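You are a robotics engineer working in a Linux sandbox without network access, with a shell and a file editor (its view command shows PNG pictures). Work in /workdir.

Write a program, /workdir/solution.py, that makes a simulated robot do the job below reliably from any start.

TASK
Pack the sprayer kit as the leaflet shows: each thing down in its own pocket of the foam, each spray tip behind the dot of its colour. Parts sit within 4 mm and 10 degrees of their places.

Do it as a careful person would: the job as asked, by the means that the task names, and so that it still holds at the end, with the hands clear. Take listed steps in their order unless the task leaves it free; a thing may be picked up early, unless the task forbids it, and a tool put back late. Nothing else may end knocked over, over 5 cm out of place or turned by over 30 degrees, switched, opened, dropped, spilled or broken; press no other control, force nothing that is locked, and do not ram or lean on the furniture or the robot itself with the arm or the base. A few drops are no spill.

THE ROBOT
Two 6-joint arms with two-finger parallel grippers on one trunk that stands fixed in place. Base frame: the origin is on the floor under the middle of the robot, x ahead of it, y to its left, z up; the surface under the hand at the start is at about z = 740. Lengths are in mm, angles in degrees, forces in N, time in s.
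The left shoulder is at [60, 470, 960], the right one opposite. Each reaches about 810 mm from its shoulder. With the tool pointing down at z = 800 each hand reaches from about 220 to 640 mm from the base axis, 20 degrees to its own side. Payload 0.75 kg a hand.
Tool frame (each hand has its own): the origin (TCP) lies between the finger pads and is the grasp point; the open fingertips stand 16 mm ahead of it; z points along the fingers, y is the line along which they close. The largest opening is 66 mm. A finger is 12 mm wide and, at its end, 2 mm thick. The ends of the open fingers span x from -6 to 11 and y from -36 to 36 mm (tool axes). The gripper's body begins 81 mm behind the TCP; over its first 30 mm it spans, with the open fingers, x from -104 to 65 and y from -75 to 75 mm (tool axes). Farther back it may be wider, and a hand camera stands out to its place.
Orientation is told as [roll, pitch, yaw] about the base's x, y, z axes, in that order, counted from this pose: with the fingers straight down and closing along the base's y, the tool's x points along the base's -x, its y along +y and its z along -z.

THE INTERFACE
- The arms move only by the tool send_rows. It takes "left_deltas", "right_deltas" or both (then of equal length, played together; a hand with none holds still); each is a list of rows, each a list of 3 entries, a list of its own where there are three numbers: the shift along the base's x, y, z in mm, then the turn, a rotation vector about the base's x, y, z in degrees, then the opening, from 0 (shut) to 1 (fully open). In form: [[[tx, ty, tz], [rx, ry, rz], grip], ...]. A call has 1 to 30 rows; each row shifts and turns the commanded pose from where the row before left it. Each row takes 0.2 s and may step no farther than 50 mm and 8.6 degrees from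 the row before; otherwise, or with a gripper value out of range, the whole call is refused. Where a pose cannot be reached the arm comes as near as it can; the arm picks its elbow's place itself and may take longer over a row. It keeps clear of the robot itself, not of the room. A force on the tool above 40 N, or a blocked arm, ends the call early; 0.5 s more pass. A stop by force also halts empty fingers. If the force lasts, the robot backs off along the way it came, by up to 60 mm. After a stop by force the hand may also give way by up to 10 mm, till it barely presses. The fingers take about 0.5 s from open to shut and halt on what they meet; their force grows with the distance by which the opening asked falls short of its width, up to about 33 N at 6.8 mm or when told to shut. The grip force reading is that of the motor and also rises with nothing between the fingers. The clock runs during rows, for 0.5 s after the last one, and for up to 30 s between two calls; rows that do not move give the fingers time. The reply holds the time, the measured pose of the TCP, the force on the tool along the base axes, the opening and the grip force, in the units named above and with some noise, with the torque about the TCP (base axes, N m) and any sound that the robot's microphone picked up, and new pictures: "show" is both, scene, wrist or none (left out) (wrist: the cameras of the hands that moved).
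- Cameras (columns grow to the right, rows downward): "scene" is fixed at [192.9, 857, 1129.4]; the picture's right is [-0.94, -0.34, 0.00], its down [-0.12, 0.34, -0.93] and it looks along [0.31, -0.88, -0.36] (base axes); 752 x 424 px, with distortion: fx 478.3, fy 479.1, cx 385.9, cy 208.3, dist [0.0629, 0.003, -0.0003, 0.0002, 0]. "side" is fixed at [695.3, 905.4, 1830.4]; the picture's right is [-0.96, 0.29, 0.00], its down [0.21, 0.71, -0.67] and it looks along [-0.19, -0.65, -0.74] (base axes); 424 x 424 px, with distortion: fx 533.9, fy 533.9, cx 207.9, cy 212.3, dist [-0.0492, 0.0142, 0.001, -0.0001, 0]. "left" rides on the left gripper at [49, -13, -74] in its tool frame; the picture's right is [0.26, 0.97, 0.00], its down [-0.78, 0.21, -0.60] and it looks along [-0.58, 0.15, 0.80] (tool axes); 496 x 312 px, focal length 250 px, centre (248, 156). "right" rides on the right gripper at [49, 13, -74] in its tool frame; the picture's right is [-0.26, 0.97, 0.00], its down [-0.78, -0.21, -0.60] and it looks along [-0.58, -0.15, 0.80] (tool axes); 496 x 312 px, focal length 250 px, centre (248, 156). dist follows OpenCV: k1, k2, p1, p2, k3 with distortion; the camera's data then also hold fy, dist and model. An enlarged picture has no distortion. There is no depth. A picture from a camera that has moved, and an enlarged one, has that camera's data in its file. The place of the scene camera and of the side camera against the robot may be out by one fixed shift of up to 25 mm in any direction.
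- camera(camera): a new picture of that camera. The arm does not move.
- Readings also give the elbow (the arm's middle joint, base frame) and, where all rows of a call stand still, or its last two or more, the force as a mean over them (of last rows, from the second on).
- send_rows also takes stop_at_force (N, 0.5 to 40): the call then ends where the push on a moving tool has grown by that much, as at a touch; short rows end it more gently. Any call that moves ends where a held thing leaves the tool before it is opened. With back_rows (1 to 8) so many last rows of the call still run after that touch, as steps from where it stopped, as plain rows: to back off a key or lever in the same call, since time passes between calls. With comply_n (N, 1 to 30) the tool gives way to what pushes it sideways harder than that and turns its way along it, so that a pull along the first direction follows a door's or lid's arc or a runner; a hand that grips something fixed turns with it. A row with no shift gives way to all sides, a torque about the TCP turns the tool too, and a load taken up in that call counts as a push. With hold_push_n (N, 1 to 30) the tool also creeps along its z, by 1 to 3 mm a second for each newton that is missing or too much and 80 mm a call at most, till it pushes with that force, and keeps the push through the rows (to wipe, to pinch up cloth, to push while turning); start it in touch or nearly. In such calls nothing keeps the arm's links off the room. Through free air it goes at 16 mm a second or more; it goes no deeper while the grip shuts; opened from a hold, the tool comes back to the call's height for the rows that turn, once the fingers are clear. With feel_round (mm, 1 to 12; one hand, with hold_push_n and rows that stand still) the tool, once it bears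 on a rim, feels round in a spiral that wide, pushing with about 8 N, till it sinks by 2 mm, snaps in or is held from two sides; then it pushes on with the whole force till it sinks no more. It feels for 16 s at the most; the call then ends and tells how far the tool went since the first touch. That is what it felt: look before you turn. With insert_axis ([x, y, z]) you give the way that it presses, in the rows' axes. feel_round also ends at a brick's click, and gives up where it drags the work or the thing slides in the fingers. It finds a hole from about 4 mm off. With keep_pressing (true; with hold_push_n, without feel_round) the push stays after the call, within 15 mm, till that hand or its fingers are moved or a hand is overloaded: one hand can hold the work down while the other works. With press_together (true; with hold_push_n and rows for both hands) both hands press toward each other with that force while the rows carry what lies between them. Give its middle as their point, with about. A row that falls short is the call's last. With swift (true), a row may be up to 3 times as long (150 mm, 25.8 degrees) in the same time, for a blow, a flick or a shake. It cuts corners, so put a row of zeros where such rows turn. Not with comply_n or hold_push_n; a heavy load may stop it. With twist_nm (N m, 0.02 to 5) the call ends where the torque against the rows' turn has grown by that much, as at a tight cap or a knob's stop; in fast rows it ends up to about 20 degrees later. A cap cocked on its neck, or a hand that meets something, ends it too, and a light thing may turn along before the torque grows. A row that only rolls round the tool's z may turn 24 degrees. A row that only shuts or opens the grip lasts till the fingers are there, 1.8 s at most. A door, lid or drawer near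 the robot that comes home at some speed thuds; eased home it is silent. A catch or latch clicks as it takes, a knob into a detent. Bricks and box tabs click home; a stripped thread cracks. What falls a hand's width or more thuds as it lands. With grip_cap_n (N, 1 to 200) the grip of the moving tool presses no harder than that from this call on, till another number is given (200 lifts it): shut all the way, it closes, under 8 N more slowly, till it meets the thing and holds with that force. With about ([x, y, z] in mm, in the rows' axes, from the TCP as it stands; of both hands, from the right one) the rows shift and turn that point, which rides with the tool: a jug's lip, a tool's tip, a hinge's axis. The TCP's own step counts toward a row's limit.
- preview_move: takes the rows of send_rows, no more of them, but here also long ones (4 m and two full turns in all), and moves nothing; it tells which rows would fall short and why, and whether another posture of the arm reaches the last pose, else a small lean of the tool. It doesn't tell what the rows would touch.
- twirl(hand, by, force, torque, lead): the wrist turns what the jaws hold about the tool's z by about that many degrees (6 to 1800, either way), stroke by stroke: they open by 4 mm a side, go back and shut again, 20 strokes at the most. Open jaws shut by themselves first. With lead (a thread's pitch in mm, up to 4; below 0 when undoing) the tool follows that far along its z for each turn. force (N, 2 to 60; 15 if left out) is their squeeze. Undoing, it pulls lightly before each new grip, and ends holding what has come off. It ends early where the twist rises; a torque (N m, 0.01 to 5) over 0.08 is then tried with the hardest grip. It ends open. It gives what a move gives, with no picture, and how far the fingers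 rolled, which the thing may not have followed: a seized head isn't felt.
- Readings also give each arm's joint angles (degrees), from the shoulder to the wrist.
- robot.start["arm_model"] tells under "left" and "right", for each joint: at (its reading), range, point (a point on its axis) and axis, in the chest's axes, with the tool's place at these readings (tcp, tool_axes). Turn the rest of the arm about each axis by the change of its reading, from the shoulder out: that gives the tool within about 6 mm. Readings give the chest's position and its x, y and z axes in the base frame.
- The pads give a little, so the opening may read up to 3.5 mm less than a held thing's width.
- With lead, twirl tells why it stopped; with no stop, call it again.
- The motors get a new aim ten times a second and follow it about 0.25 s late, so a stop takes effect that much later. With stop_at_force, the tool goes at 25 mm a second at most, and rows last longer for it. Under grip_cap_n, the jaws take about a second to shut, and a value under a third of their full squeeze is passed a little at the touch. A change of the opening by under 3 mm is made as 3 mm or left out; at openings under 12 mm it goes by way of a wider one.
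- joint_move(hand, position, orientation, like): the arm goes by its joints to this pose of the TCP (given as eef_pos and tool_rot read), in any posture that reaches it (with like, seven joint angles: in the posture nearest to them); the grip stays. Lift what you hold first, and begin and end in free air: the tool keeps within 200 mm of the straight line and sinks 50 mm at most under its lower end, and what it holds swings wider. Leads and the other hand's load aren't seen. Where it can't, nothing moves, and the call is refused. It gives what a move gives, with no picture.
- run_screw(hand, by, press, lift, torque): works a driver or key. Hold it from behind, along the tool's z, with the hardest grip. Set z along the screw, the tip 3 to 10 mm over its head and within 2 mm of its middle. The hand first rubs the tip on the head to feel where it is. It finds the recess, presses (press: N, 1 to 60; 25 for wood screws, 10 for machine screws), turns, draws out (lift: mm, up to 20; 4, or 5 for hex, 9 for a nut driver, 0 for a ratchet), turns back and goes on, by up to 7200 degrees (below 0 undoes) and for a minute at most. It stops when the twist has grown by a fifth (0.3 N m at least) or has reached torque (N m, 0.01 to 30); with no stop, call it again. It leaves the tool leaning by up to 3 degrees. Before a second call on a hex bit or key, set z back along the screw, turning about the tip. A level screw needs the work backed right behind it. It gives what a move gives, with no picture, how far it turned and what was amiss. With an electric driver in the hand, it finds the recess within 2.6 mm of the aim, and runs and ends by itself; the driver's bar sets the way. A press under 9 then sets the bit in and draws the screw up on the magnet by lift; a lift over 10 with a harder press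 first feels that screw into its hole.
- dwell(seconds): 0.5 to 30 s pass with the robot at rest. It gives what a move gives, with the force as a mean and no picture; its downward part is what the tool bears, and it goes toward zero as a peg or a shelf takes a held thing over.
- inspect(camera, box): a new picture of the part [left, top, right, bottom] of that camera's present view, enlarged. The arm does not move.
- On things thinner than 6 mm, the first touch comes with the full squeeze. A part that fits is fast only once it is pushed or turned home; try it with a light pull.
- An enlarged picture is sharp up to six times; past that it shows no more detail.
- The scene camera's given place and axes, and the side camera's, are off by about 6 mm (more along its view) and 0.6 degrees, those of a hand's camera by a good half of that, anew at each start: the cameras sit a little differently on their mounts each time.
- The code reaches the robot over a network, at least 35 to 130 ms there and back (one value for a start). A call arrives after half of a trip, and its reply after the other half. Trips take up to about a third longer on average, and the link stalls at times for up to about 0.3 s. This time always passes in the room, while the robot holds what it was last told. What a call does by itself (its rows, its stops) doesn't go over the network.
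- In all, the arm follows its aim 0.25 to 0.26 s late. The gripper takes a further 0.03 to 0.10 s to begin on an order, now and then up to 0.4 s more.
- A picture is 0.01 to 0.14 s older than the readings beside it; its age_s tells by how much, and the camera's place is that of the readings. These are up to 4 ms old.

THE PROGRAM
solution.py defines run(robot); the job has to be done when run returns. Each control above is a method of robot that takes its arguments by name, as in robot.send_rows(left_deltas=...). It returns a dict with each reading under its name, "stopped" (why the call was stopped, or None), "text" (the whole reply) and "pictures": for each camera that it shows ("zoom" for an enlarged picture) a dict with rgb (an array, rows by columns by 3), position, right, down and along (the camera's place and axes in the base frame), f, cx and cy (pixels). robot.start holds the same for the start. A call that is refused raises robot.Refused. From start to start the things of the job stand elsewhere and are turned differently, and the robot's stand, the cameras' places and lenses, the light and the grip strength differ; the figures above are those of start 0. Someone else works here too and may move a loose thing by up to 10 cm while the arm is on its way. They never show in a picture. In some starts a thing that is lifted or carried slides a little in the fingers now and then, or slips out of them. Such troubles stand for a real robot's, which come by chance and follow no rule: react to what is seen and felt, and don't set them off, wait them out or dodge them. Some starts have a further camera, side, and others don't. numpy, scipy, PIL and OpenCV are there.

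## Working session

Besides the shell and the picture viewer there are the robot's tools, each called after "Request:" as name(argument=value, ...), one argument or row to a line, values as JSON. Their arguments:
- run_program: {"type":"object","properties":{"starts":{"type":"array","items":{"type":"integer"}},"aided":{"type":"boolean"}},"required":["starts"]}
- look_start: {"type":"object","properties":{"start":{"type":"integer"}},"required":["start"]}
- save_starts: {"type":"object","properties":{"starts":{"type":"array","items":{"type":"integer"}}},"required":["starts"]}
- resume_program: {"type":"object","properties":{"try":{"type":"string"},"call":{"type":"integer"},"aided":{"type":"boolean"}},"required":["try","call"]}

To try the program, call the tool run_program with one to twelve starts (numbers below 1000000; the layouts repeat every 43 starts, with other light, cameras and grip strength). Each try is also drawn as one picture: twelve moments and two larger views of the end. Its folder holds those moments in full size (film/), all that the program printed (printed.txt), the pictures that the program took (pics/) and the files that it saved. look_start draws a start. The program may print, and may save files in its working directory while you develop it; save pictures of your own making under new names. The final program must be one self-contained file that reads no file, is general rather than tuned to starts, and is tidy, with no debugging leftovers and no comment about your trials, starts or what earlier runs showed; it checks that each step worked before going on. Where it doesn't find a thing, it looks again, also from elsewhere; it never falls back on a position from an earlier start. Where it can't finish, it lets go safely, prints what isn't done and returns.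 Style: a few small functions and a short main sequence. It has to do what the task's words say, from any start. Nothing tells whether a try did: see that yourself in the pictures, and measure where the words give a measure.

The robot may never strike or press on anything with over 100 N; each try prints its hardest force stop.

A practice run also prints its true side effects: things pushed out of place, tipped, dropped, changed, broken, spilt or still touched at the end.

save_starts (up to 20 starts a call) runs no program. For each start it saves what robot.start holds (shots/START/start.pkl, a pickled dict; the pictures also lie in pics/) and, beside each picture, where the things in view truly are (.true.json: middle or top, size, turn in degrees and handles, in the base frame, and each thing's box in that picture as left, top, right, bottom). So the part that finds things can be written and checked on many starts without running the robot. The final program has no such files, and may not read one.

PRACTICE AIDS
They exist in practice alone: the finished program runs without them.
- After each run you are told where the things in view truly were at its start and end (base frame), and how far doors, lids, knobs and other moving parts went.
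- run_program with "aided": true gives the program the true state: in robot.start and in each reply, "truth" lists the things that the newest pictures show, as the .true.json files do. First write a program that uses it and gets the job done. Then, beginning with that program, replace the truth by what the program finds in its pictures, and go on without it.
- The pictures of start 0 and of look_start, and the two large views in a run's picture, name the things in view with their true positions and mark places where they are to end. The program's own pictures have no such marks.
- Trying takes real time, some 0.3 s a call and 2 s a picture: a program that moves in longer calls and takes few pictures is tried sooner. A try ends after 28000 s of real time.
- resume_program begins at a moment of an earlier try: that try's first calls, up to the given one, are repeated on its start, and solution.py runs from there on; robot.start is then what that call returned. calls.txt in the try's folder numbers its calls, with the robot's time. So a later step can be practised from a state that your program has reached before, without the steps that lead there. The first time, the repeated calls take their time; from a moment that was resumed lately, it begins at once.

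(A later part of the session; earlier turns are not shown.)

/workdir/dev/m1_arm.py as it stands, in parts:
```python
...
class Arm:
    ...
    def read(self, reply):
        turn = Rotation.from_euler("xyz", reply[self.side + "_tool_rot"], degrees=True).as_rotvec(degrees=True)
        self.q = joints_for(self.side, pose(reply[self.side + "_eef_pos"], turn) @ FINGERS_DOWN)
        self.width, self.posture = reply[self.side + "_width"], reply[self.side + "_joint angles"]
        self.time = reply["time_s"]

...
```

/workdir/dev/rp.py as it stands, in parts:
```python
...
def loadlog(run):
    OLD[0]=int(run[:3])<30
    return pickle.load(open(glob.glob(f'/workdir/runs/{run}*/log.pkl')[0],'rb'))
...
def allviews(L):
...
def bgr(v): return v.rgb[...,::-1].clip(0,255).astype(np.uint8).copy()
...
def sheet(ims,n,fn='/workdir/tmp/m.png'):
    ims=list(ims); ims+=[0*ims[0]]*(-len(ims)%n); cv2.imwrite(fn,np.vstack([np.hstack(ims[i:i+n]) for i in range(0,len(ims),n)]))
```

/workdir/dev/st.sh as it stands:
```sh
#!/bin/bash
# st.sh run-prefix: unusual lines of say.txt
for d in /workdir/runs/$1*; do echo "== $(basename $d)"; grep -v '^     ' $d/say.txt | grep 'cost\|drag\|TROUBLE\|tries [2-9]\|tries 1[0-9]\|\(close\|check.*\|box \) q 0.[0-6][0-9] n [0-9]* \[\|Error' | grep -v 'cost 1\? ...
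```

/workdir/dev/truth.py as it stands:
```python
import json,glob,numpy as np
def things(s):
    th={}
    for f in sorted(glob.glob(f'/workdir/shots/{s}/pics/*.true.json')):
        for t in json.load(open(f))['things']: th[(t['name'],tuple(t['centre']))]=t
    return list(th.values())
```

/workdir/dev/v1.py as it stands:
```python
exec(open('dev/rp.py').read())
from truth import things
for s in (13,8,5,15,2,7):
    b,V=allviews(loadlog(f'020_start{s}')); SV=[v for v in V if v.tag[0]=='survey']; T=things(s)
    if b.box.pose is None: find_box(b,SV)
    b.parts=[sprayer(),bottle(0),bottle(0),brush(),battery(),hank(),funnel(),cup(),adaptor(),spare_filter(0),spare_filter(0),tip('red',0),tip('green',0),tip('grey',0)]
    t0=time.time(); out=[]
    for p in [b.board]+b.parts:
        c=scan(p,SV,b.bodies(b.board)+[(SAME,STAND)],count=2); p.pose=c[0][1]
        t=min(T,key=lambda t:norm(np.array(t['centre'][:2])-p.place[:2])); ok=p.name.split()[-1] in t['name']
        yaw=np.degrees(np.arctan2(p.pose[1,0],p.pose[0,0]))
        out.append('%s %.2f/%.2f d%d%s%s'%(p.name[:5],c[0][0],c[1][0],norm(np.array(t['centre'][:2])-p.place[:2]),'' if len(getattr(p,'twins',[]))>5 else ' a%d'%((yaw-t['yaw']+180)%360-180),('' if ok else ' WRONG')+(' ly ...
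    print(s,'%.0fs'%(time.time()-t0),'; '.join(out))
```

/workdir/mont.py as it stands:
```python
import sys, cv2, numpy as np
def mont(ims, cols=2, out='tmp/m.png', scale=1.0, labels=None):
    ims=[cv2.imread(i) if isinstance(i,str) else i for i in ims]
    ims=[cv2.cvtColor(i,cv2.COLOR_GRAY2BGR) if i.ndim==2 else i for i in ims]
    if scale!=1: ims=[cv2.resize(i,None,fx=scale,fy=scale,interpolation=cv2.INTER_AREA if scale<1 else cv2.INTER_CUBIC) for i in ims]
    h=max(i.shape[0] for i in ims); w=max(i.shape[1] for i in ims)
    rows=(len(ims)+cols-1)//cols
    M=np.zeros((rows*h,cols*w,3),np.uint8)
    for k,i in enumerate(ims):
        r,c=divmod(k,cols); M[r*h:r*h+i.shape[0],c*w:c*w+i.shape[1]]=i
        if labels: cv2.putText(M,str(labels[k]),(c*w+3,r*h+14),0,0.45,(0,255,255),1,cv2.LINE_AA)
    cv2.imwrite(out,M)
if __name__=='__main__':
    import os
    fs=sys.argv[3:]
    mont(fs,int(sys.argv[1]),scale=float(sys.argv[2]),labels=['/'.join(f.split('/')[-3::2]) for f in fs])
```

Request:
run_program(
  starts=[20,21,22,23,24,25],
)

```text
start 20: the program ran to its end; ended at 1994 s after 1149 calls; force stops 0; side effects: none; picture: runs/036_start20/film.png
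truly, at the start (base frame, mm): kit box middle [503.0, -104.0, 772.0], turned 179.0 degrees; cordless sprayer middle [589.0, 241.0, 764.0], turned -83.0 degrees; refill bottle middle [485.0, 186.0, 762.0], turned -105.0 degrees; refill bottle middle [367.0, 91.0, 762.0], turned -82.0 degrees; cleaning brush middle [327.0, 270.0, 748.0], turned 54.0 degrees; spare battery middle [319.0, -565.0, 749.0], turned -16.0 degrees; banded cable hank middle [430.0, 369.0, 749.0], turned 36.0 degrees; small funnel middle [595.0, -316.0, 762.0], turned 34.0 degrees; dosing cup middle [664.0, -404.0, 761.0], turned 9.0 degrees; charging adaptor middle [495.0, -390.0, 761.0], turned -158.0 degrees; spray tip middle [551.0, -479.0, 755.0], turned -33.0 degrees; spray tip middle [602.0, -570.0, 755.0], turned 26.0 degrees; spray tip middle [525.0, -307.0, 755.0], turned 175.0 degrees; spare filter middle [441.0, -271.0, 756.0], turned -100.0 degrees; spare filter middle [445.0, -606.0, 756.0], turned -109.0 degrees; kitting board middle [378.0, -410.0, 746.0], turned -90.0 degrees
truly, at the end (base frame, mm): kit box middle [504.0, -103.0, 772.0], turned 177.0 degrees; cordless sprayer middle [553.0, -128.0, 777.0], turned 177.0 degrees; refill bottle middle [456.0, -73.0, 777.0], turned 176.0 degrees; refill bottle middle [518.0, -77.0, 777.0], turned 177.0 degrees; cleaning brush middle [621.0, -6.0, 778.0], turned 177.0 degrees; spare battery middle [519.0, -1.0, 777.0], turned 177.0 degrees; banded cable hank middle [426.0, 4.0, 778.0], turned 176.0 degrees; small funnel middle [373.0, -183.0, 780.0], turned 70.0 degrees; dosing cup middle [399.0, -126.0, 778.0], turned 131.0 degrees; charging adaptor middle [353.0, -122.0, 778.0], turned 177.0 degrees; spray tip middle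 [410.0, -79.0, 780.0], turned 17.0 degrees; spray tip middle [381.0, -77.0, 780.0], turned 35.0 degrees; spray tip middle [350.0, -76.0, 780.0], turned 101.0 degrees; spare filter middle [362.0, -32.0, 780.0], turned 65.0 degrees; spare filter middle [403.0, -34.0, 780.0], turned -42.0 degrees; kitting board middle [378.0, -410.0, 746.0], turned -90.0 degrees
the sprayer does not go into its pocket
the sprayer does not go into its pocket
Done: each part was seen to lie in its pocket.
cpu 163 s, 1150 calls

start 21: the program ran to its end; ended at 1891 s after 1150 calls; force stops 0; side effects: none; picture: runs/036_start21/film.png
truly, at the start (base frame, mm): kit box middle [565.0, -13.0, 772.0], turned -89.0 degrees; cordless sprayer middle [625.0, 310.0, 764.0], turned -95.0 degrees; refill bottle middle [561.0, 244.0, 762.0], turned -99.0 degrees; refill bottle middle [438.0, 229.0, 762.0], turned 76.0 degrees; cleaning brush middle [460.0, 349.0, 748.0], turned -79.0 degrees; spare battery middle [534.0, -309.0, 749.0], turned 154.0 degrees; banded cable hank middle [396.0, 367.0, 749.0], turned -50.0 degrees; small funnel middle [684.0, -274.0, 762.0], turned -150.0 degrees; dosing cup middle [678.0, -491.0, 761.0], turned 30.0 degrees; charging adaptor middle [469.0, -552.0, 761.0], turned 41.0 degrees; spray tip middle [578.0, -403.0, 755.0], turned -95.0 degrees; spray tip middle [696.0, -359.0, 755.0], turned -148.0 degrees; spray tip middle [562.0, -250.0, 755.0], turned 8.0 degrees; spare filter middle [347.0, -384.0, 756.0], turned 60.0 degrees; spare filter middle [622.0, -355.0, 756.0], turned -177.0 degrees; kitting board middle [428.0, -360.0, 746.0], turned -90.0 degrees
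truly, at the end (base frame, mm): kit box middle [558.0, -14.0, 772.0], turned -89.0 degrees; cordless sprayer middle [582.0, 36.0, 777.0], turned -89.0 degrees; refill bottle middle [531.0, -3.0, 777.0], turned -90.0 degrees; refill bottle middle [532.0, -63.0, 777.0], turned -89.0 degrees; cleaning brush middle [454.0, 94.0, 778.0], turned -90.0 degrees; spare battery middle [455.0, -6.0, 777.0], turned -89.0 degrees; banded cable hank middle [457.0, -101.0, 778.0], turned -89.0 degrees; small funnel middle [649.0, -136.0, 780.0], turned -77.0 degrees; dosing cup middle [590.0, -116.0, 778.0], turned 15.0 degrees; charging adaptor middle [588.0, -161.0, 778.0], turned -90.0 degrees; spray tip middle [541.0, -107.0, 780.0], turned 74.0 degrees; spray tip middle [542.0, -138.0, 780.0], turned -104.0 degrees; spray tip middle [541.0, -169.0, 780.0], turned -137.0 degrees; spare filter middle [497.0, -120.0, 780.0], turned -156.0 degrees; spare filter middle [498.0, -160.0, 780.0], turned -159.0 degrees; kitting board middle [428.0, -360.0, 746.0], turned -90.0 degrees
the cup does not go into its pocket
the cup does not go into its pocket
the funnel does not go into its pocket
the green tip is not where it was
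Done: each part was seen to lie in its pocket.
cpu 211 s, 1151 calls

start 22: the program ran to its end; ended at 1756 s after 978 calls; force stops 0; side effects: none; picture: runs/036_start22/film.png
truly, at the start (base frame, mm): kit box middle [494.0, -103.0, 772.0], turned 171.0 degrees; cordless sprayer middle [553.0, 279.0, 764.0], turned -92.0 degrees; refill bottle middle [617.0, 126.0, 762.0], turned -94.0 degrees; refill bottle middle [448.0, 108.0, 762.0], turned 104.0 degrees; cleaning brush middle [373.0, 210.0, 748.0], turned -26.0 degrees; spare battery middle [470.0, -335.0, 749.0], turned 72.0 degrees; banded cable hank middle [364.0, 367.0, 749.0], turned -117.0 degrees; small funnel middle [528.0, -437.0, 762.0], turned -45.0 degrees; dosing cup middle [476.0, -627.0, 761.0], turned -34.0 degrees; charging adaptor middle [607.0, -558.0, 761.0], turned -106.0 degrees; spray tip middle [598.0, -341.0, 755.0], turned 84.0 degrees; spray tip middle [542.0, -531.0, 755.0], turned 98.0 degrees; spray tip middle [557.0, -297.0, 755.0], turned 30.0 degrees; spare filter middle [384.0, -333.0, 764.0], turned -33.0 degrees; spare filter middle [420.0, -610.0, 756.0], turned 39.0 degrees; kitting board middle [358.0, -439.0, 746.0], turned -90.0 degrees
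truly, at the end (base frame, mm): kit box middle [493.0, -105.0, 772.0], turned 171.0 degrees; cordless sprayer middle [540.0, -134.0, 777.0], turned 171.0 degrees; refill bottle middle [448.0, -70.0, 777.0], turned 172.0 degrees; refill bottle middle [509.0, -78.0, 777.0], turned 172.0 degrees; cleaning brush middle [616.0, -18.0, 778.0], turned 171.0 degrees; spare battery middle [515.0, -3.0, 777.0], turned 172.0 degrees; banded cable hank middle [425.0, 8.0, 778.0], turned 171.0 degrees; small funnel middle [356.0, -172.0, 780.0], turned -143.0 degrees; dosing cup middle [387.0, -120.0, 778.0], turned -152.0 degrees; charging adaptor middle [344.0, -112.0, 778.0], turned -9.0 degrees; spray tip middle [403.0, -72.0, 780.0], turned 144.0 degrees; spray tip middle [373.0, -70.0, 780.0], turned -11.0 degrees; spray tip middle [343.0, -65.0, 780.0], turned 84.0 degrees; spare filter middle [399.0, -28.0, 780.0], turned 40.0 degrees; spare filter middle [359.0, -22.0, 780.0], turned -109.0 degrees; kitting board middle [358.0, -439.0, 746.0], turned -90.0 degrees
the cup needs a second look
Done: each part was seen to lie in its pocket.
cpu 211 s, 979 calls

start 23: the program ran to its end; ended at 1621 s after 940 calls; force stops 0; side effects: none; picture: runs/036_start23/film.png
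truly, at the start (base frame, mm): kit box middle [436.0, -16.0, 772.0], turned 6.0 degrees; cordless sprayer middle [511.0, 291.0, 764.0], turned -86.0 degrees; refill bottle middle [431.0, 250.0, 762.0], turned -91.0 degrees; refill bottle middle [298.0, 233.0, 762.0], turned 44.0 degrees; cleaning brush middle [276.0, 449.0, 748.0], turned 104.0 degrees; spare battery middle [325.0, -543.0, 749.0], turned -155.0 degrees; banded cable hank middle [333.0, 442.0, 749.0], turned -110.0 degrees; small funnel middle [546.0, -229.0, 762.0], turned 174.0 degrees; dosing cup middle [553.0, -357.0, 761.0], turned 147.0 degrees; charging adaptor middle [610.0, -504.0, 761.0], turned 120.0 degrees; spray tip middle [458.0, -373.0, 755.0], turned -143.0 degrees; spray tip middle [428.0, -433.0, 755.0], turned 47.0 degrees; spray tip middle [440.0, -276.0, 755.0], turned -77.0 degrees; spare filter middle [313.0, -215.0, 756.0], turned 161.0 degrees; spare filter middle [531.0, -530.0, 756.0], turned -101.0 degrees; kitting board middle [328.0, -360.0, 746.0], turned -90.0 degrees
truly, at the end (base frame, mm): kit box middle [438.0, -17.0, 772.0], turned 5.0 degrees; cordless sprayer middle [386.0, 0.0, 777.0], turned 5.0 degrees; refill bottle middle [490.0, -41.0, 777.0], turned 5.0 degrees; refill bottle middle [430.0, -47.0, 777.0], turned 6.0 degrees; cleaning brush middle [339.0, -130.0, 778.0], turned 5.0 degrees; spare battery middle [440.0, -121.0, 777.0], turned 5.0 degrees; banded cable hank middle [532.0, -111.0, 778.0], turned -175.0 degrees; small funnel middle [554.0, 81.0, 780.0], turned 135.0 degrees; dosing cup middle [536.0, 21.0, 778.0], turned 117.0 degrees; charging adaptor middle [583.0, 24.0, 778.0], turned -175.0 degrees; spray tip middle [533.0, -27.0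, 780.0], turned -87.0 degrees; spray tip middle [563.0, -24.0, 780.0], turned -68.0 degrees; spray tip middle [594.0, -21.0, 780.0], turned 128.0 degrees; spare filter middle [549.0, -70.0, 780.0], turned 49.0 degrees; spare filter middle [588.0, -66.0, 780.0], turned -3.0 degrees; kitting board middle [328.0, -360.0, 746.0], turned -90.0 degrees
Done: each part was seen to lie in its pocket.
cpu 174 s, 941 calls

start 24: the program ran to its end; ended at 1530 s after 880 calls; force stops 0; side effects: none; picture: runs/036_start24/film.png
truly, at the start (base frame, mm): kit box middle [481.0, -37.0, 772.0], turned -83.0 degrees; cordless sprayer middle [550.0, 315.0, 764.0], turned -87.0 degrees; refill bottle middle [477.0, 236.0, 762.0], turned -126.0 degrees; refill bottle middle [369.0, 320.0, 762.0], turned -173.0 degrees; cleaning brush middle [414.0, 456.0, 748.0], turned 102.0 degrees; spare battery middle [461.0, -553.0, 749.0], turned -128.0 degrees; banded cable hank middle [312.0, 467.0, 749.0], turned 7.0 degrees; small funnel middle [604.0, -362.0, 762.0], turned 59.0 degrees; dosing cup middle [604.0, -502.0, 761.0], turned -36.0 degrees; charging adaptor middle [602.0, -442.0, 761.0], turned 101.0 degrees; spray tip middle [479.0, -372.0, 755.0], turned -101.0 degrees; spray tip middle [517.0, -405.0, 755.0], turned 102.0 degrees; spray tip middle [540.0, -304.0, 755.0], turned -66.0 degrees; spare filter middle [513.0, -455.0, 756.0], turned 25.0 degrees; spare filter middle [422.0, -347.0, 756.0], turned -96.0 degrees; kitting board middle [328.0, -360.0, 746.0], turned -90.0 degrees
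truly, at the end (base frame, mm): kit box middle [481.0, -37.0, 772.0], turned -83.0 degrees; cordless sprayer middle [499.0, 15.0, 777.0], turned -82.0 degrees; refill bottle middle [460.0, -91.0, 777.0], turned -83.0 degrees; refill bottle middle [452.0, -29.0, 777.0], turned -82.0 degrees; cleaning brush middle [364.0, 60.0, 778.0], turned -83.0 degrees; spare battery middle [379.0, -43.0, 777.0], turned -83.0 degrees; banded cable hank middle [390.0, -134.0, 778.0], turned 97.0 degrees; small funnel middle [585.0, -150.0, 780.0], turned 168.0 degrees; dosing cup middle [522.0, -135.0, 778.0], turned 104.0 degrees; charging adaptor middle [528.0, -181.0, 778.0], turned 97.0 degrees; spray tip middle [475.0, -132.0, 780.0], turned 46.0 degrees; spray tip middle [479.0, -162.0, 780.0], turned 78.0 degrees; spray tip middle [482.0, -193.0, 780.0], turned -64.0 degrees; spare filter middle [437.0, -189.0, 780.0], turned -173.0 degrees; spare filter middle [432.0, -149.0, 780.0], turned 27.0 degrees; kitting board middle [328.0, -360.0, 746.0], turned -90.0 degrees
the funnel does not go into its pocket
Done: each part was seen to lie in its pocket.
cpu 160 s, 881 calls

start 25: the program ran to its end; ended at 1640 s after 963 calls; force stops 0; side effects: none; picture: runs/036_start25/film.png
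truly, at the start (base frame, mm): kit box middle [431.0, -34.0, 772.0], turned 4.0 degrees; cordless sprayer middle [518.0, 249.0, 764.0], turned -88.0 degrees; refill bottle middle [469.0, 209.0, 762.0], turned -90.0 degrees; refill bottle middle [289.0, 204.0, 762.0], turned 154.0 degrees; cleaning brush middle [388.0, 423.0, 748.0], turned 65.0 degrees; spare battery middle [361.0, -223.0, 749.0], turned -175.0 degrees; banded cable hank middle [378.0, 234.0, 749.0], turned -114.0 degrees; small funnel middle [601.0, -466.0, 762.0], turned -45.0 degrees; dosing cup middle [418.0, -553.0, 761.0], turned 85.0 degrees; charging adaptor middle [500.0, -436.0, 761.0], turned 58.0 degrees; spray tip middle [503.0, -294.0, 755.0], turned 98.0 degrees; spray tip middle [438.0, -381.0, 755.0], turned -147.0 degrees; spray tip middle [475.0, -229.0, 755.0], turned 148.0 degrees; spare filter middle [273.0, -234.0, 756.0], turned 179.0 degrees; spare filter middle [527.0, -598.0, 756.0], turned 119.0 degrees; kitting board middle [328.0, -410.0, 746.0], turned -90.0 degrees
truly, at the end (base frame, mm): kit box middle [430.0, -36.0, 772.0], turned 4.0 degrees; cordless sprayer middle [379.0, -18.0, 777.0], turned 3.0 degrees; refill bottle middle [481.0, -61.0, 777.0], turned 4.0 degrees; refill bottle middle [420.0, -65.0, 777.0], turned 4.0 degrees; cleaning brush middle [328.0, -146.0, 778.0], turned 4.0 degrees; spare battery middle [429.0, -140.0, 777.0], turned 4.0 degrees; banded cable hank middle [521.0, -134.0, 778.0], turned 3.0 degrees; small funnel middle [551.0, 58.0, 780.0], turned 37.0 degrees; dosing cup middle [531.0, -1.0, 778.0], turned -128.0 degrees; charging adaptor middle [575.0, 0.0, 778.0], turned 4.0 degrees; spray tip middle [525.0, -49.0, 780.0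], turned -16.0 degrees; spray tip middle [555.0, -48.0, 780.0], turned -3.0 degrees; spray tip middle [585.0, -46.0, 780.0], turned 38.0 degrees; spare filter middle [579.0, -90.0, 780.0], turned 59.0 degrees; spare filter middle [539.0, -93.0, 780.0], turned -168.0 degrees; kitting board middle [328.0, -410.0, 746.0], turned -90.0 degrees
Done: each part was seen to lie in its pocket.
cpu 166 s, 964 calls
```

```bash
cd /workdir && ls runs/036_start20 | head -20 && cat runs/036_start20/printed.txt | head && dev/st.sh 036
```

```text
calls.txt
film
film.png
log.pkl
pics
printed.txt
say.txt
solution.py
the sprayer does not go into its pocket
the sprayer does not go into its pocket
Done: each part was seen to lie in its pocket.
cpu 163 s, 1150 calls
== 036_start20
sprayer left cost 10 total 77 lean 43 ('stop', array([ 490.5, -105.5,  774.2]), 3) None
  tries 99
TROUBLE the sprayer does not go into its pocket 
  tries 99
TROUBLE the sprayer does not go into its pocket 
  tries 7 spare 0.0
brush left cost 9287 total inf lean 25  None
drag [-40.   69.3   0. ] right cost 0 [-89.2 132.5  65. ]
drag [ 49.2 -71.1   0. ] left cost 2 [  91.6 -132.5   65.3]
== 036_start21
  tries 99
TROUBLE the cup does not go into its pocket 
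  tries 99
TROUBLE the cup does not go into its pocket 
  tries 7 spare 2.9
  tries 99
TROUBLE the funnel does not go into its pocket 
  tries 5 spare 0.0
  close q 0.17 n 24 [ 6.6 25.6  0.1 -1.5  1.3 -8.2 -0.9]
TROUBLE the green tip is not where it was 
== 036_start22
sprayer left cost 6 total 68 lean 28 ('stop', array([417.4, -82.8, 774.2]), 3) None
brush left cost 9286 total inf lean 25  None
drag [-69.3  40.    0. ] right cost 1 [177.5 -74.2  65. ]
TROUBLE the cup needs a second look 
drag [ 68.1 -45.    0. ] left cost 1 [177.5 -75.8  65. ]
== 036_start23
bottle left cost 32 total 32 lean 20  None
cable hank left cost 1 total 71 lean 20 ('stop', array([412. , -40. , 800.2]), 0) None
brush left cost 1 total 68 lean 20 ('stop', array([418. , -40. , 800.2]), 0) None
adaptor right cost 1711 total inf lean 50  None
drag [-20.  -34.6   0. ] right cost 0 [ -90.  -132.5   64.5]
drag [20.9 37.7  0. ] right cost 0 [ -90.  -132.5   64.5]
== 036_start24
  tries 99
TROUBLE the funnel does not go into its pocket 
  tries 4 spare 0.0
== 036_start25
adaptor right cost 1023 total inf lean 50  None
drag [-20.  -34.6   0. ] right cost 0 [ -90.  -132.5   64.5]
  tries 3 spare 0.0
drag [19.8 35.8  0. ] right cost 0 [ -89.2 -132.5   65. ]
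```

View /workdir/runs/036_start21/film.png

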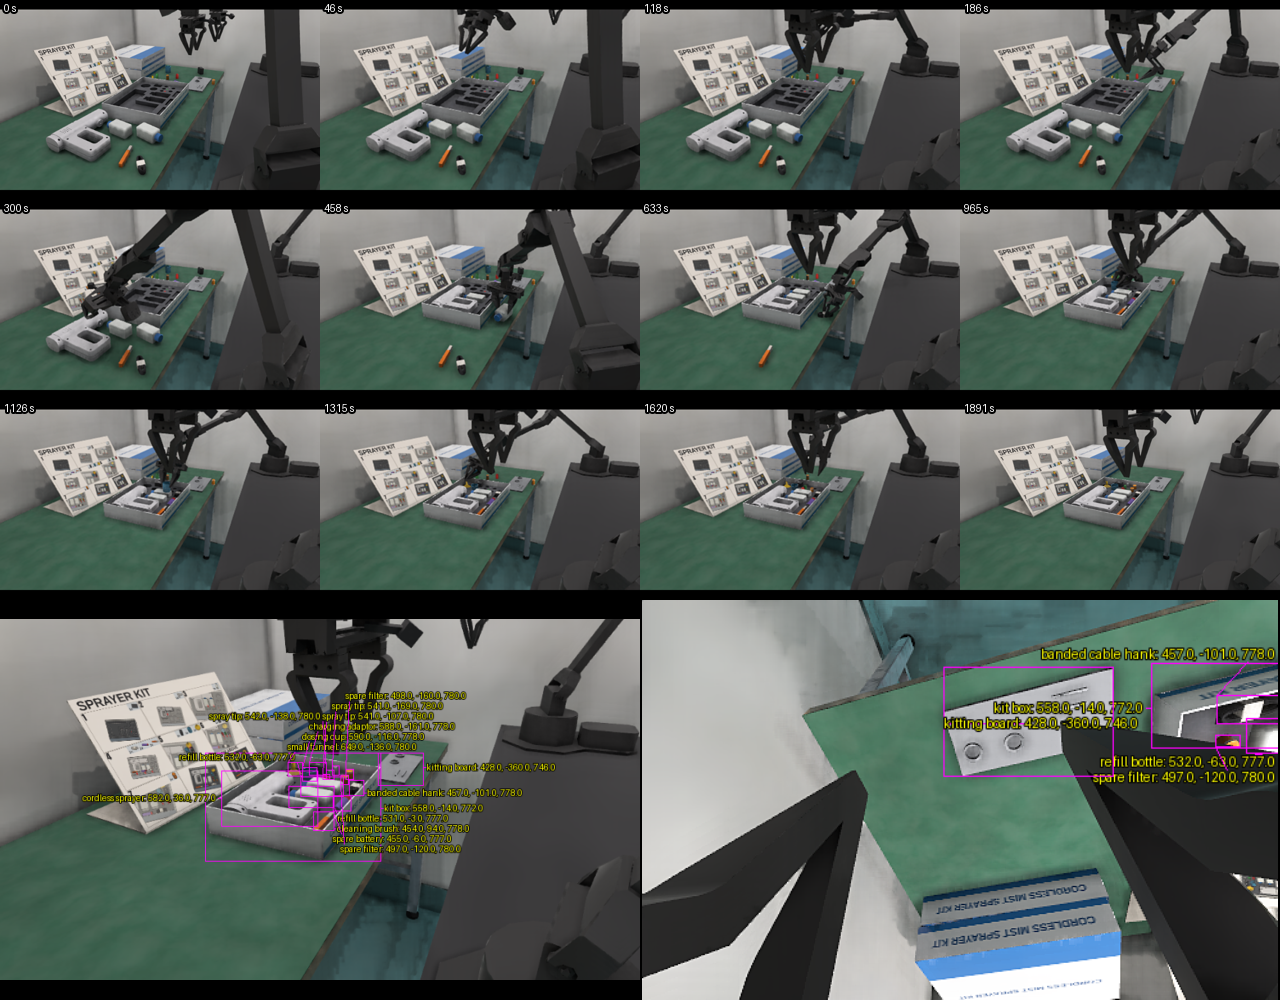

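```bash
cd /workdir && sed -n '/^cup/,/^[a-z]* tip/p' runs/036_start21/say.txt | cut -c1-250; ls pics tmp | head -100
```

```text
cup right cost 3 total 3 lean 30  None
  close q 0.85 n 164 [-0.9 -0.4  0.4 -1.6  0.8  0.5  0. ]
  close q 0.89 n 169 [-0.2 -0.2  0.4 -0.6  0.8  3.2 -0.2]
  grip 36.3/37.0 q 0.79 n 127 [-0.7  0.9  0.   0.1 -0.1  0.5 -0.4] [-0.4  0.4  1.5]
  held q 0.71 n 115 | q 0.76 n 117 [ 0.1  0.  -0.2 -1.9 -1.1 -1.3 -0.3] True
  held q 0.59 n 93 | q 0.85 n 127 [ 0.4 -0.1  0.5 -2.7  0.4 -1.9 -0.6] True
  box  q 0.84 n 291 [-0.3 -0.3 -0.1  0.  -0.   0.1 -0.2]
  held q 0.81 n 121 | q 0.82 n 124 [-0.1 -0.1  0.2  0.1  0.3 -0.2 -0.4] True
  box  q 0.95 n 165 [-0.4 -0.2 -0.2  0.1 -0.1  0.  -0.1]
     (-0.4 0.2 -25.5)(0.7 0.9 -20.6)(0.5 1.0 -19.3)(0.8 1.2 -17.1)(0.4 0.9 -16.8)(-1.3 -0.5 -16.6)(-1.9 -0.6 -14.9)(-2.4 -1.3 -14.2)(-3.0 -1.7 -13.4)(-1.5 -0.7 -9.0)(-1.4 -0.8 -8.4)(-1.3 -0.8 -8.1)(-1.1 -0.8 -7.3)(-1.0 -0.8 -6.8)(0.5 -0.1 -4.4)(0.5 0
  held q 0.21 n 32 | q 0.95 n 166 [  9.8  -0.3  -1.2   2.6 -24.    2.7  -0.2] True
  held q 0.93 n 163 | q 0.93 n 163 [-0.1 -0.   0.2  0.1  0.5 -0.  -0. ] True
  box  q 0.88 n 151 [ 1.3 -3.4 -0.2  0.1 -0.1 -0.4 -0.2]
     (-0.1 -0.3 -28.8)(-2.0 -1.2 -31.6)(-1.8 -1.1 -30.8)(-1.6 -1.0 -30.5)(-0.6 -0.4 -28.9)(-0.4 -0.3 -27.0)(0.5 0.2 -25.0)(0.5 0.3 -22.9)(1.5 0.8 -18.8)(2.2 1.3 -14.2)(1.1 0.8 -12.8)(0.4 0.5 -13.1)(-0.4 -0.0 -12.9)(-0.7 -0.2 -12.8) [ -1.4  -0.6 -12.8
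  held q 0.70 n 123 | q 0.95 n 163 [ 1.2  0.5 -3.5 -0.5  0.5  1.  -1.1] True
  box  q 0.83 n 121 [-0.1  0.3 -0.1 -0.1 -0.  -0.1 -0.1]
     (-1.6 0.3 -33.1)(-1.6 -0.2 -33.6)(-2.0 -0.4 -33.4)(-2.1 -0.5 -32.4)(-1.3 -0.4 -30.8)(-0.3 0.2 -28.7)(0.0 0.2 -25.9)(0.5 0.4 -23.5)(0.9 0.6 -20.5)(1.3 0.7 -18.2)(1.0 0.8 -16.8)(0.5 0.7 -16.0)(-1.1 -0.5 -15.1)(-1.3 -0.7 -15.0)(-1.4 -0.9 -14.9)(-1.
  tries 99
  held q 0.56 n 97 | q 0.98 n 168 [ 0.6 -0.1 -0.7  0.1 -4.   0.3 -1.5] True
TROUBLE the cup does not go into its pocket 
  held q 0.95 n 163 | q 0.93 n 159 [-0.3 -0.1  0.5 -0.1  0.  -0.1 -1.1] True
  box  q 0.78 n 278 [-0.   0.4 -0.1  0.   0.  -0.  -0.1]
  held q 0.97 n 166 | q 0.94 n 161 [-0.3  0.   0.4 -0.  -0.2 -0.1 -1.1] True
  box  q 0.78 n 152 [ 0.2 -0.1 -0.2 -0.  -0.2  0.1 -0.2]
     (0.1 -0.6 -28.0)(0.6 -0.8 -25.0)(1.1 -0.7 -21.7)(1.2 -0.8 -20.5)(0.5 -0.0 -17.5)(0.2 -0.3 -16.3)(0.3 -0.3 -16.0)(0.1 0.2 -14.0)(-0.1 -0.2 -14.1)(-0.4 -0.2 -14.0)(-0.5 -0.3 -14.0) [ -0.7  -0.7 -14. ] [-1.  -0.1 -0.2]
  held q 0.75 n 127 | q 0.92 n 154 [-0.1  0.   0.1 -0.2 -1.6 -0.  -1.1] True
  box  q 0.78 n 156 [-0.4  0.1 -0.3 -0.  -0.2 -0.1 -0. ]
     (-1.9 -0.8 -33.8)(-3.1 -1.9 -36.2)(-2.1 -2.0 -34.9)(0.2 -1.1 -31.0)(-0.2 -0.9 -30.6)(0.0 -0.1 -29.7)(-0.6 -0.1 -29.8)(-0.6 0.1 -28.6)(0.3 1.1 -24.0)(0.6 1.2 -21.5)(0.7 1.4 -18.9)(0.4 1.4 -16.0)(-0.5 1.1 -14.9)(-0.8 1.1 -14.7)(-1.0 0.9 -14.6)(-1.
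  held q 0.74 n 124 | q 0.95 n 156 [ 0.3 -0.1 -0.2  0.  -2.2  0.1 -1.1] True
  box  q 0.75 n 157 [-0.4  0.2 -0.2 -0.  -0.1  0.1 -0. ]
     (-1.7 0.9 -32.6)(-2.0 0.8 -32.7)(-2.2 0.8 -32.7)(-2.5 0.6 -32.6)(-1.0 0.7 -29.8)(-0.5 0.2 -28.9)(0.0 0.2 -26.3)(1.2 0.3 -22.4)(1.3 0.5 -19.5)(0.8 0.2 -18.6)(-0.1 -0.0 -17.0)(0.4 -0.0 -14.6)(-0.0 -0.2 -12.4)(0.2 -0.2 -10.2)(0.4 -0.3 -8.9)(0.3 -0.
  tries 99
  held q 0.95 n 155 | q 0.99 n 167 [-0.4 -0.4  2.2  0.2 -2.1 -0.6 -0.7] True
TROUBLE the cup does not go into its pocket 
  held q 0.87 n 143 | q 0.96 n 162 [-0.8 -0.5  2.7  0.3 -2.5 -0.6 -0.2] True
  box  q 0.93 n 402 [-0.1  0.1 -0.  -0.1 -0.  -0.  -0.1]
     (0.1 -0.4 -16.4)(0.4 0.2 -12.9)(0.5 0.4 -10.3)(0.6 0.7 -7.7)(0.1 0.1 -6.2)(-0.4 -0.3 -6.0)(-1.1 -0.8 -5.6)(-1.2 -0.9 -5.5) [-1.5 -1.  -5.5] [-0.2  0.5  0.2]
  box  q 0.94 n 420 [-0.4  0.1 -0.  -0.1  0.   0.  -0.2]
  box  q 0.80 n 372 [ 0.5 -0.  -0.  -0.   0.2  0.1  0. ]
  box  q 0.82 n 307 [ 0.4  0.8  0.  -0.1  0.  -0.2 -0. ]
  rivals [38. 19.]
  check cup q 0.87 n 436 [ 2.4  0.6 -0.2 -0.7  0.4  0.2 -0.1]
  box  q 0.97 n 399 [ 0.  -0.   0.1 -0.1  0.1  0.  -0.1]
  box  q 0.90 n 605 [ 0.7  1.  -0.  -0.2  0.1  0.2 -0. ]
  box  q 0.92 n 580 [-0.4  0.6  0.  -0.2 -0.  -0.1 -0.1]
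  box  q 0.85 n 533 [ 0.1  0.7 -0.1 -0.   0.1 -0.1 -0.1]
  box  q 0.94 n 467 [ 0.3 -0.3 -0.1 -0.1 -0.   0.2 -0.1]
  rivals [69. 42.]
  check cup q 0.85 n 815 [ 2.6  0.4 -0.1 -0.7 -0.5 -0.1 -0.5]
cup right cost 3 total 3 lean 29  None
  close q 0.86 n 167 [-0.2  0.4  0.1  0.9  0.1 -0.4 -0. ]
  close q 0.86 n 167 [ 0.1 -0.1  0.2 -0.3 -0.3  0.1 -0.1]
  grip 36.3/37.0 q 0.85 n 139 [-0.1 -1.4 -0.  -0.1 -0.  -0.1 -0.1] [-2.1 -1.2  3.2]
  held q 0.82 n 133 | q 0.79 n 127 [ 0.1  0.1 -0.1  0.4 -0.   0.3 -0.2] True
  held q 0.79 n 129 | q 0.73 n 110 [ 0.1  0.4 -0.2 -3.8 -0.4 -2.  -0.4] True
  box  q 0.79 n 256 [ 0.1 -0.3 -0.  -0.   0.  -0.1 -0.1]
  held q 0.89 n 145 | q 0.81 n 125 [ 0.3  0.4 -0.7 -3.3 -2.2 -2.1 -0.5] True
  box  q 0.85 n 157 [-0.2  0.2 -0.3  0.  -0.  -0.  -0.1]
     (0.9 0.2 -27.8)(0.9 0.5 -26.0)(1.3 0.6 -23.4)(2.0 1.1 -18.0)(0.6 0.5 -15.4)(0.6 0.5 -14.6)(0.5 0.3 -11.7)(0.2 0.1 -11.8)(0.1 -0.0 -9.8)(0.1 0.1 -8.0)(0.0 0.2 -6.4)(-0.1 0.2 -4.6)(-0.3 0.0 -2.6) [-0.2  0.  -0.3] [ 0.3 -0.5  0.1]
  held q 0.83 n 136 | q 0.74 n 115 [ 0.2  0.3 -0.3 -2.5 -0.7 -1.6 -0.4] True
  tries 7 spare 2.9
  box  q 0.86 n 286 [ 0.1  0.1 -0.2  0.  -0.1  0.1 -0.1]
  box  q 0.88 n 291 [-0.4  0.3 -0.1 -0.1 -0.  -0.1 -0.1]
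  box  q 0.90 n 517 [-0.   0.2 -0.1 -0.   0.1  0.  -0.1]
  rivals [30. 21.]
  check cup q 0.83 n 358 [ 0.9 -0.   0.7 -0.   0.2  0.4  0. ]
funnel right cost 4 total 4 lean 35  None
  close q 0.93 n 112 [-0.4  0.   0.3  0.9  0.9 -0.2  0.2]
  close q 0.95 n 113 [-0.1  0.1  0.4 -0.2 -0.2 -0.2  0.1]
  grip 9.3/11.0 q 0.98 n 46 [-0.1  0.2  0.   0.   0.2  0.1  0.1] [ 1.7  0.1 -0.4]
  held q 0.94 n 45 | q 1.00 n 48 [-0.4 -0.1 -0.4  0.1  1.3 -0.1 -0.3] True
  held q 0.94 n 45 | q 1.00 n 48 [-0.6 -0.1 -0.2  0.   1.5 -0.  -0.3] True
  box  q 0.84 n 249 [ 0.2 -0.6 -0.   0.1 -0.  -0.   0.2]
  held q 0.94 n 45 | q 0.98 n 47 [-0.7 -0.1 -0.2  0.1  1.5 -0.2 -0.2] True
  box  q 0.88 n 214 [-0.5  0.1 -0.1  0.1 -0.1 -0.   0.1]
     (-0.1 0.7 -30.3)(-0.0 0.7 -27.2)(0.6 0.9 -24.6)(1.0 1.4 -21.9)(0.6 1.3 -20.1)(-0.0 0.8 -19.1)(-0.5 0.5 -18.7)(-0.8 0.2 -18.2)(-1.3 -0.1 -17.7)(-2.0 -0.3 -17.2)(-2.6 -0.8 -16.4)(-2.9 -1.0 -15.5)(-3.5 -1.6 -14.7)(-2.7 -1.0 -15.1) [ -1.7  -0.7 -16.
  held q 0.91 n 43 | q 1.00 n 44 [ 1.   0.  -0.   0.4 -4.3  0.8  0. ] True
  box  q 0.88 n 199 [ 0.1 -0.7 -0.1  0.1 -0.1  0.   0.2]
     (-0.7 0.2 -34.7)(-1.7 0.4 -35.0)(-1.0 -0.0 -33.2)(-1.2 -0.3 -33.0)(-0.7 -0.1 -31.2)(0.0 0.4 -29.1)(-0.3 0.1 -28.5)(-0.3 0.0 -27.7)(0.2 0.3 -24.8)(1.3 0.5 -21.5)(1.0 -0.0 -20.7)(0.9 0.1 -18.9)(0.7 0.1 -18.8)(-0.5 -0.0 -18.3)(-1.1 0.1 -18.1)(-2.1 
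  held q 0.09 n 4 | q 1.00 n 40 [  3.3   0.3  -0.6   1.2 -11.1   1.3  -0.3] True
  box  q 0.87 n 226 [ 0.1 -0.2 -0.1  0.1 -0.1 -0.1  0.1]
     (0.3 0.5 -27.8)(-0.7 -1.7 -29.5)(-1.0 -1.4 -29.7)(-0.9 -1.0 -29.0)(-0.8 -0.9 -28.6) [ -1.   -1.  -28.6] [-0.4  0.7 -0. ]
  tries 99
  held q 0.95 n 37 | q 0.95 n 36 [-1.  -0.1  1.4  0.2  0.1 -0.2 -0.1] True
TROUBLE the funnel does not go into its pocket 
  held q 0.95 n 37 | q 0.92 n 36 [-0.3 -0.   0.4 -0.5 -0.2 -0.5 -0.3] True
  box  q 0.81 n 192 [ 0.5 -0.1 -0.   0.1  0.   0.  -0.1]
  held q 0.92 n 36 | q 0.95 n 37 [-0.4 -0.1  0.5 -0.6 -0.1 -0.3 -0.3] True
  box  q 0.83 n 141 [-0.2 -0.5 -0.1  0.1 -0.  -0.1 -0. ]
     (-1.8 1.2 -29.7)(-1.3 1.2 -24.6)(-1.8 1.0 -24.8)(-2.3 1.3 -23.8)(-2.2 0.2 -22.3)(-1.2 0.4 -20.3)(-1.4 0.1 -20.3)(-1.2 -0.1 -19.9)(-0.5 -0.7 -18.7)(-0.3 -0.9 -18.5)(-0.2 -1.0 -18.4)(0.4 -1.1 -18.0) [  0.4  -1.1 -17.9] [-0.7  1.6  0.3]
  held q 0.62 n 25 | q 0.93 n 37 [ 0.5 -0.1 -1.4 -1.6  0.5 -1.5 -0.5] True
  box  q 0.75 n 143 [-0.1  0.2 -0.1  0.1 -0.   0.1 -0. ]
     (-1.1 -1.6 -37.5)(-2.5 -1.3 -37.9)(-2.1 -1.3 -36.2)(-0.1 -0.4 -32.1)(0.9 -0.3 -30.1)(0.9 -0.3 -29.9)(0.9 -0.2 -29.0)(1.0 -0.1 -26.6)(0.5 0.9 -24.2)(1.0 1.2 -20.4)(0.9 1.4 -18.2)(-0.2 0.9 -16.3)(-0.3 0.7 -14.3)(-0.2 0.8 -11.3)(-0.6 0.3 -10.3)(-0.
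  held q 0.65 n 26 | q 0.94 n 34 [-0.3 -0.   1.   0.9 -2.3  0.5 -0.4] True
  tries 5 spare 0.0
  box  q 0.86 n 283 [-0.9  0.5 -0.1  0.1 -0.2  0.1 -0. ]
  box  q 0.93 n 277 [-0.2  0.1 -0.1 -0.  -0.   0.1 -0. ]
  box  q 0.86 n 239 [-0.3 -0.5 -0.2  0.1 -0.2 -0.1 -0.1]
  check funnel q 0.90 n 45 [ 0.4  1.   0.2 -1.   1.2 -0.2 -0.8]
grey tip right cost 3 total 3 lean 25  None
pics:

tmp:
a.png
a.txt
a1.py
a2.py
a3.py
a4.py
a5.py
a6.py
a7.py
a8.py
b.txt
b1.py
b2.py
b3.py
b4.py
box.pkl
c1.py
c2.py
c3.py
c4.py
cal4.pkl
cal_005_start1.pkl
cal_005_start2.pkl
cal_005_start5.pkl
close.pkl
d1.py
dq_005_start1_left.pkl
dq_005_start1_right.pkl
dq_005_start2_left.pkl
dq_005_start2_right.pkl
dq_005_start5_left.pkl
dq_005_start5_right.pkl
e.py
e1.py
e2.py
e3.py
edit.py
exp_fr.py
exp_hand.py
f1.py
f2.py
f3.py
f4.py
f5.py
f6.py
fr.py
g1.py
h1.py
h2.py
h3.py
h4.py
k1.py
k2.py
left.png
m.png
m1.png
m2.png
m6.bak
mv.py
o1.txt
o2.txt
old_005_start1.pkl
old_005_start2.pkl
old_006.pkl
p1.py
p2.py
p3.py
p3a.txt
p4.py
p5.py
q1.py
q10.py
q11.py
q12.py
q2.py
q3.py
q4.py
q5.py
q6.py
q7.py
q8.py
q9.py
r1.py
r2.py
r3.py
r4.py
r5.py
r6.py
r7.py
right.png
s1.py
spr.pkl
t1.py
v1.py
v2.py
w1.py
z1.py
```

```bash
cd /workdir && cat dev/rp.py | head -80; cat tmp/w1.py; cat tmp/v1.py
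```

```text
"load logs; replay"
import sys,glob,pickle,cv2,numpy as np,os,time
sys.path.insert(0,'/workdir'); sys.path.insert(0,'/workdir/dev')
from mont import mont
np.set_printoptions(precision=2,suppress=True,linewidth=170)
for f in sorted(glob.glob('/workdir/dev/m[0-9]_*.py')): exec(compile(open(f).read(),f,'exec'))
def note(*a): pass
def say(*a): pass
def unpack(r):
    if isinstance(r,dict) and r.get('pictures'): r={**r,'pictures':{k:{**p,'rgb':cv2.imdecode(p['rgb'],1)} for k,p in r['pictures'].items()}}
    return r
OLD=[False]
def loadlog(run):
    OLD[0]=int(run[:3])<30
    return pickle.load(open(glob.glob(f'/workdir/runs/{run}*/log.pkl')[0],'rb'))
class Replay:
    replay=True
    class Refused(Exception): pass
    def __init__(s,L): s.start=unpack(L[0][2]); s.C=[l for l in L[1:] if l[0]!='note']; s.i=0
    def __getattr__(s,n):
        def f(**k):
            m,kk,r=s.C[s.i]; s.i+=1
            assert m==n,(s.i,m,n)
            return unpack(r)
        return f
def allviews(L):
    "bench with the final calibration, and every picture as (index in log, last note, View)"
    b=Bench(Replay(L)); arms={a.side:a for a in b.arms}; V=[]; tag=None
    for i,(n,k,r) in enumerate(L[1:],1):
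        if n=='note':
            tag=(k,r)
            if k=='cal':
                for a,o in zip(b.arms,r[0]): a.offsets,a.lens,a.foot=o
                b.box.pose=r[1]
        elif n in('camera','inspect'):
            p=unpack(r)['pictures']; v=View(arms[k['camera']],p.get('zoom') or p[k['camera']]); v.tag=tag; v.i=i; V.append(v)
            if OLD[0]: v.q=joints_for(v.arm.side,camera_pose(p.get('zoom') or p[k['camera']])@inv(v.arm.mount))
        elif 'left_width' in r or 'right_width' in r:
            for a in b.arms:
                if a.side+'_width' in r: a.read(r)
    return b,V
def bgr(v): return v.rgb[...,::-1].clip(0,255).astype(np.uint8).copy()
def draw(model,at,v,others=(),im=None,col=(255,0,255)):
    im=bgr(v) if im is None else im; pts,_,_=visible_edges(model,at,v,others)
    for q in v.project(carry(inv(v.camera)@at,pts)): cv2.circle(im,tuple((q*16).astype(int)),12,col,-1,cv2.LINE_AA,4)
    return im
def allparts(): return {p.name:p for p in [sprayer(),bottle(-12),hank(),battery(),brush(),adaptor(),cup(),funnel(),tip('grey',154),tip('green',124),tip('red',94),spare_filter(105)]}
def tagged(L,V,tag):
    "(view, note payload) for notes that follow their picture"
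    out=[]
    for i,l in enumerate(L):
        if l[0]=='note' and l[1]==tag: out.append(([v for v in V if v.i<i][-1],l[2]))
    return out
def crop(im,v,at,part,half=70,size=300):
    c=v.project(carry(inv(v.camera)@at,[part.middle]))[0]; k=size/2/half
    return cv2.warpAffine(im,np.array([[k,0,size/2-k*c[0]],[0,k,size/2-k*c[1]]]),(size,size),flags=cv2.INTER_CUBIC),lambda q:(q-c)*k+size/2
def show(v,part,at,half=70,size=300,box=None,text='',others=()):
    im,f=crop(cv2.convertScaleAbs(bgr(v),alpha=1.3),v,at,part,half,size)
    for m,a,col,o in [(part,at,(255,0,255),others)]+([(kit_box(),box,(0,255,255),[(at,s) for s in part.solids])] if box is not None else []):
        pts=visible_edges(m,a,v,o)[0]
        for q in f(v.project(carry(inv(v.camera)@a,pts))): cv2.circle(im,tuple((q*16).astype(int)),14,col,-1,cv2.LINE_AA,4)
    cv2.putText(im,text,(3,12),0,0.4,(0,255,0)); return im
def sheet(ims,n,fn='/workdir/tmp/m.png'):
    ims=list(ims); ims+=[0*ims[0]]*(-len(ims)%n); cv2.imwrite(fn,np.vstack([np.hstack(ims[i:i+n]) for i in range(0,len(ims),n)]))
"w1.py run i...: the pictures nearest to these log indices"
exec(open('/workdir/dev/rp.py').read())
L=loadlog(sys.argv[1]); b,V=allviews(L); ims=[]
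for i in sys.argv[2:]:
    v=min(V,key=lambda v:abs(v.i-int(i))); im=cv2.convertScaleAbs(bgr(v),alpha=1.3); cv2.putText(im,str(v.i),(3,14),0,0.5,(0,255,0)); ims.append(im)
sheet(ims,2)
import sys; sys.path.insert(0,'/workdir/dev')
from rp import *
run,name=sys.argv[1:3]; first=int(sys.argv[3]) if len(sys.argv)>3 else 0; N=int(sys.argv[4]) if len(sys.argv)>4 else 16
L=loadlog(run); b,V=allviews(L); P=allparts()[name]
ims=[]
for i,l in enumerate(L):
    if l[0]!='note' or l[1] not in('close','grip','held','check') or l[2][0]!=name: continue
    vs=[v for v in V if v.i<i]
    if l[1]=='check':
        offs=l[2][3]
        for v,o in zip(vs[-len(offs):],offs):
            v.offset=o; ims.append(show(v,P,l[2][2],half=70,text='check %d'%v.i,box=l[2][5]))
    else: ims.append(show(vs[-1],P,l[2][2],half=110 if l[1]!='close' else 60,text='%s %d'%(l[1],vs[-1].i)))
print(len(ims))
sheet(ims[first:first+N],4)
```

```bash
cd /workdir && cat > tmp/l1.py <<'E'
exec(open('/workdir/dev/rp.py').read())
import itertools
best=[]
for run in ('036_start20','036_start21','036_start23','036_start24'):
    L=loadlog(run); b,V=allviews(L)
    for v in V[:60]:
        hsv=cv2.cvtColor(v.rgb,cv2.COLOR_RGB2HSV); g=cv2.cvtColor(v.rgb,cv2.COLOR_RGB2GRAY)
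        e=(abs(cv2.Laplacian(g,cv2.CV_32F))>6)&(cv2.blur(g,(15,15))>110)
        best.append((e.mean(),run,v.i,bgr(v)))
best.sort(key=lambda t:-t[0])
sheet([cv2.resize(t[3],None,fx=1.5,fy=1.5,interpolation=cv2.INTER_CUBIC) for t in best[:4]],2)
print([t[:3] for t in best[:4]])
E
python3 tmp/l1.py; ls runs | head -50; ls runs/001*/pics | head
```

```text
[(np.float64(0.1491095430107527), '036_start24', 38), (np.float64(0.13324545078577338), '036_start21', 169), (np.float64(0.13164288668320925), '036_start20', 165), (np.float64(0.12400485938792391), '036_start23', 169)]
002_start1
003_start0
004_start2
005_start1
005_start2
005_start5
006_start3
007_start0
008_start0
009_start0
010_start0
011_start0
012_start0
013_start0
014_start0
014_start7
015_start0
016_start0
017_start0
018_start0
019_start16
019_start3
019_start4
019_start5
019_start8
020_start13
020_start15
020_start2
020_start5
020_start7
020_start8
021_start7
022_start1
022_start10
022_start12
022_start5
022_start6
022_start9
023_start10
023_start7
024_start1
024_start15
024_start4
025_start1
026_start1
026_start12
026_start16
026_start8
027_start17
027_start18ls: cannot access 'runs/001*/pics': No such file or directory
```

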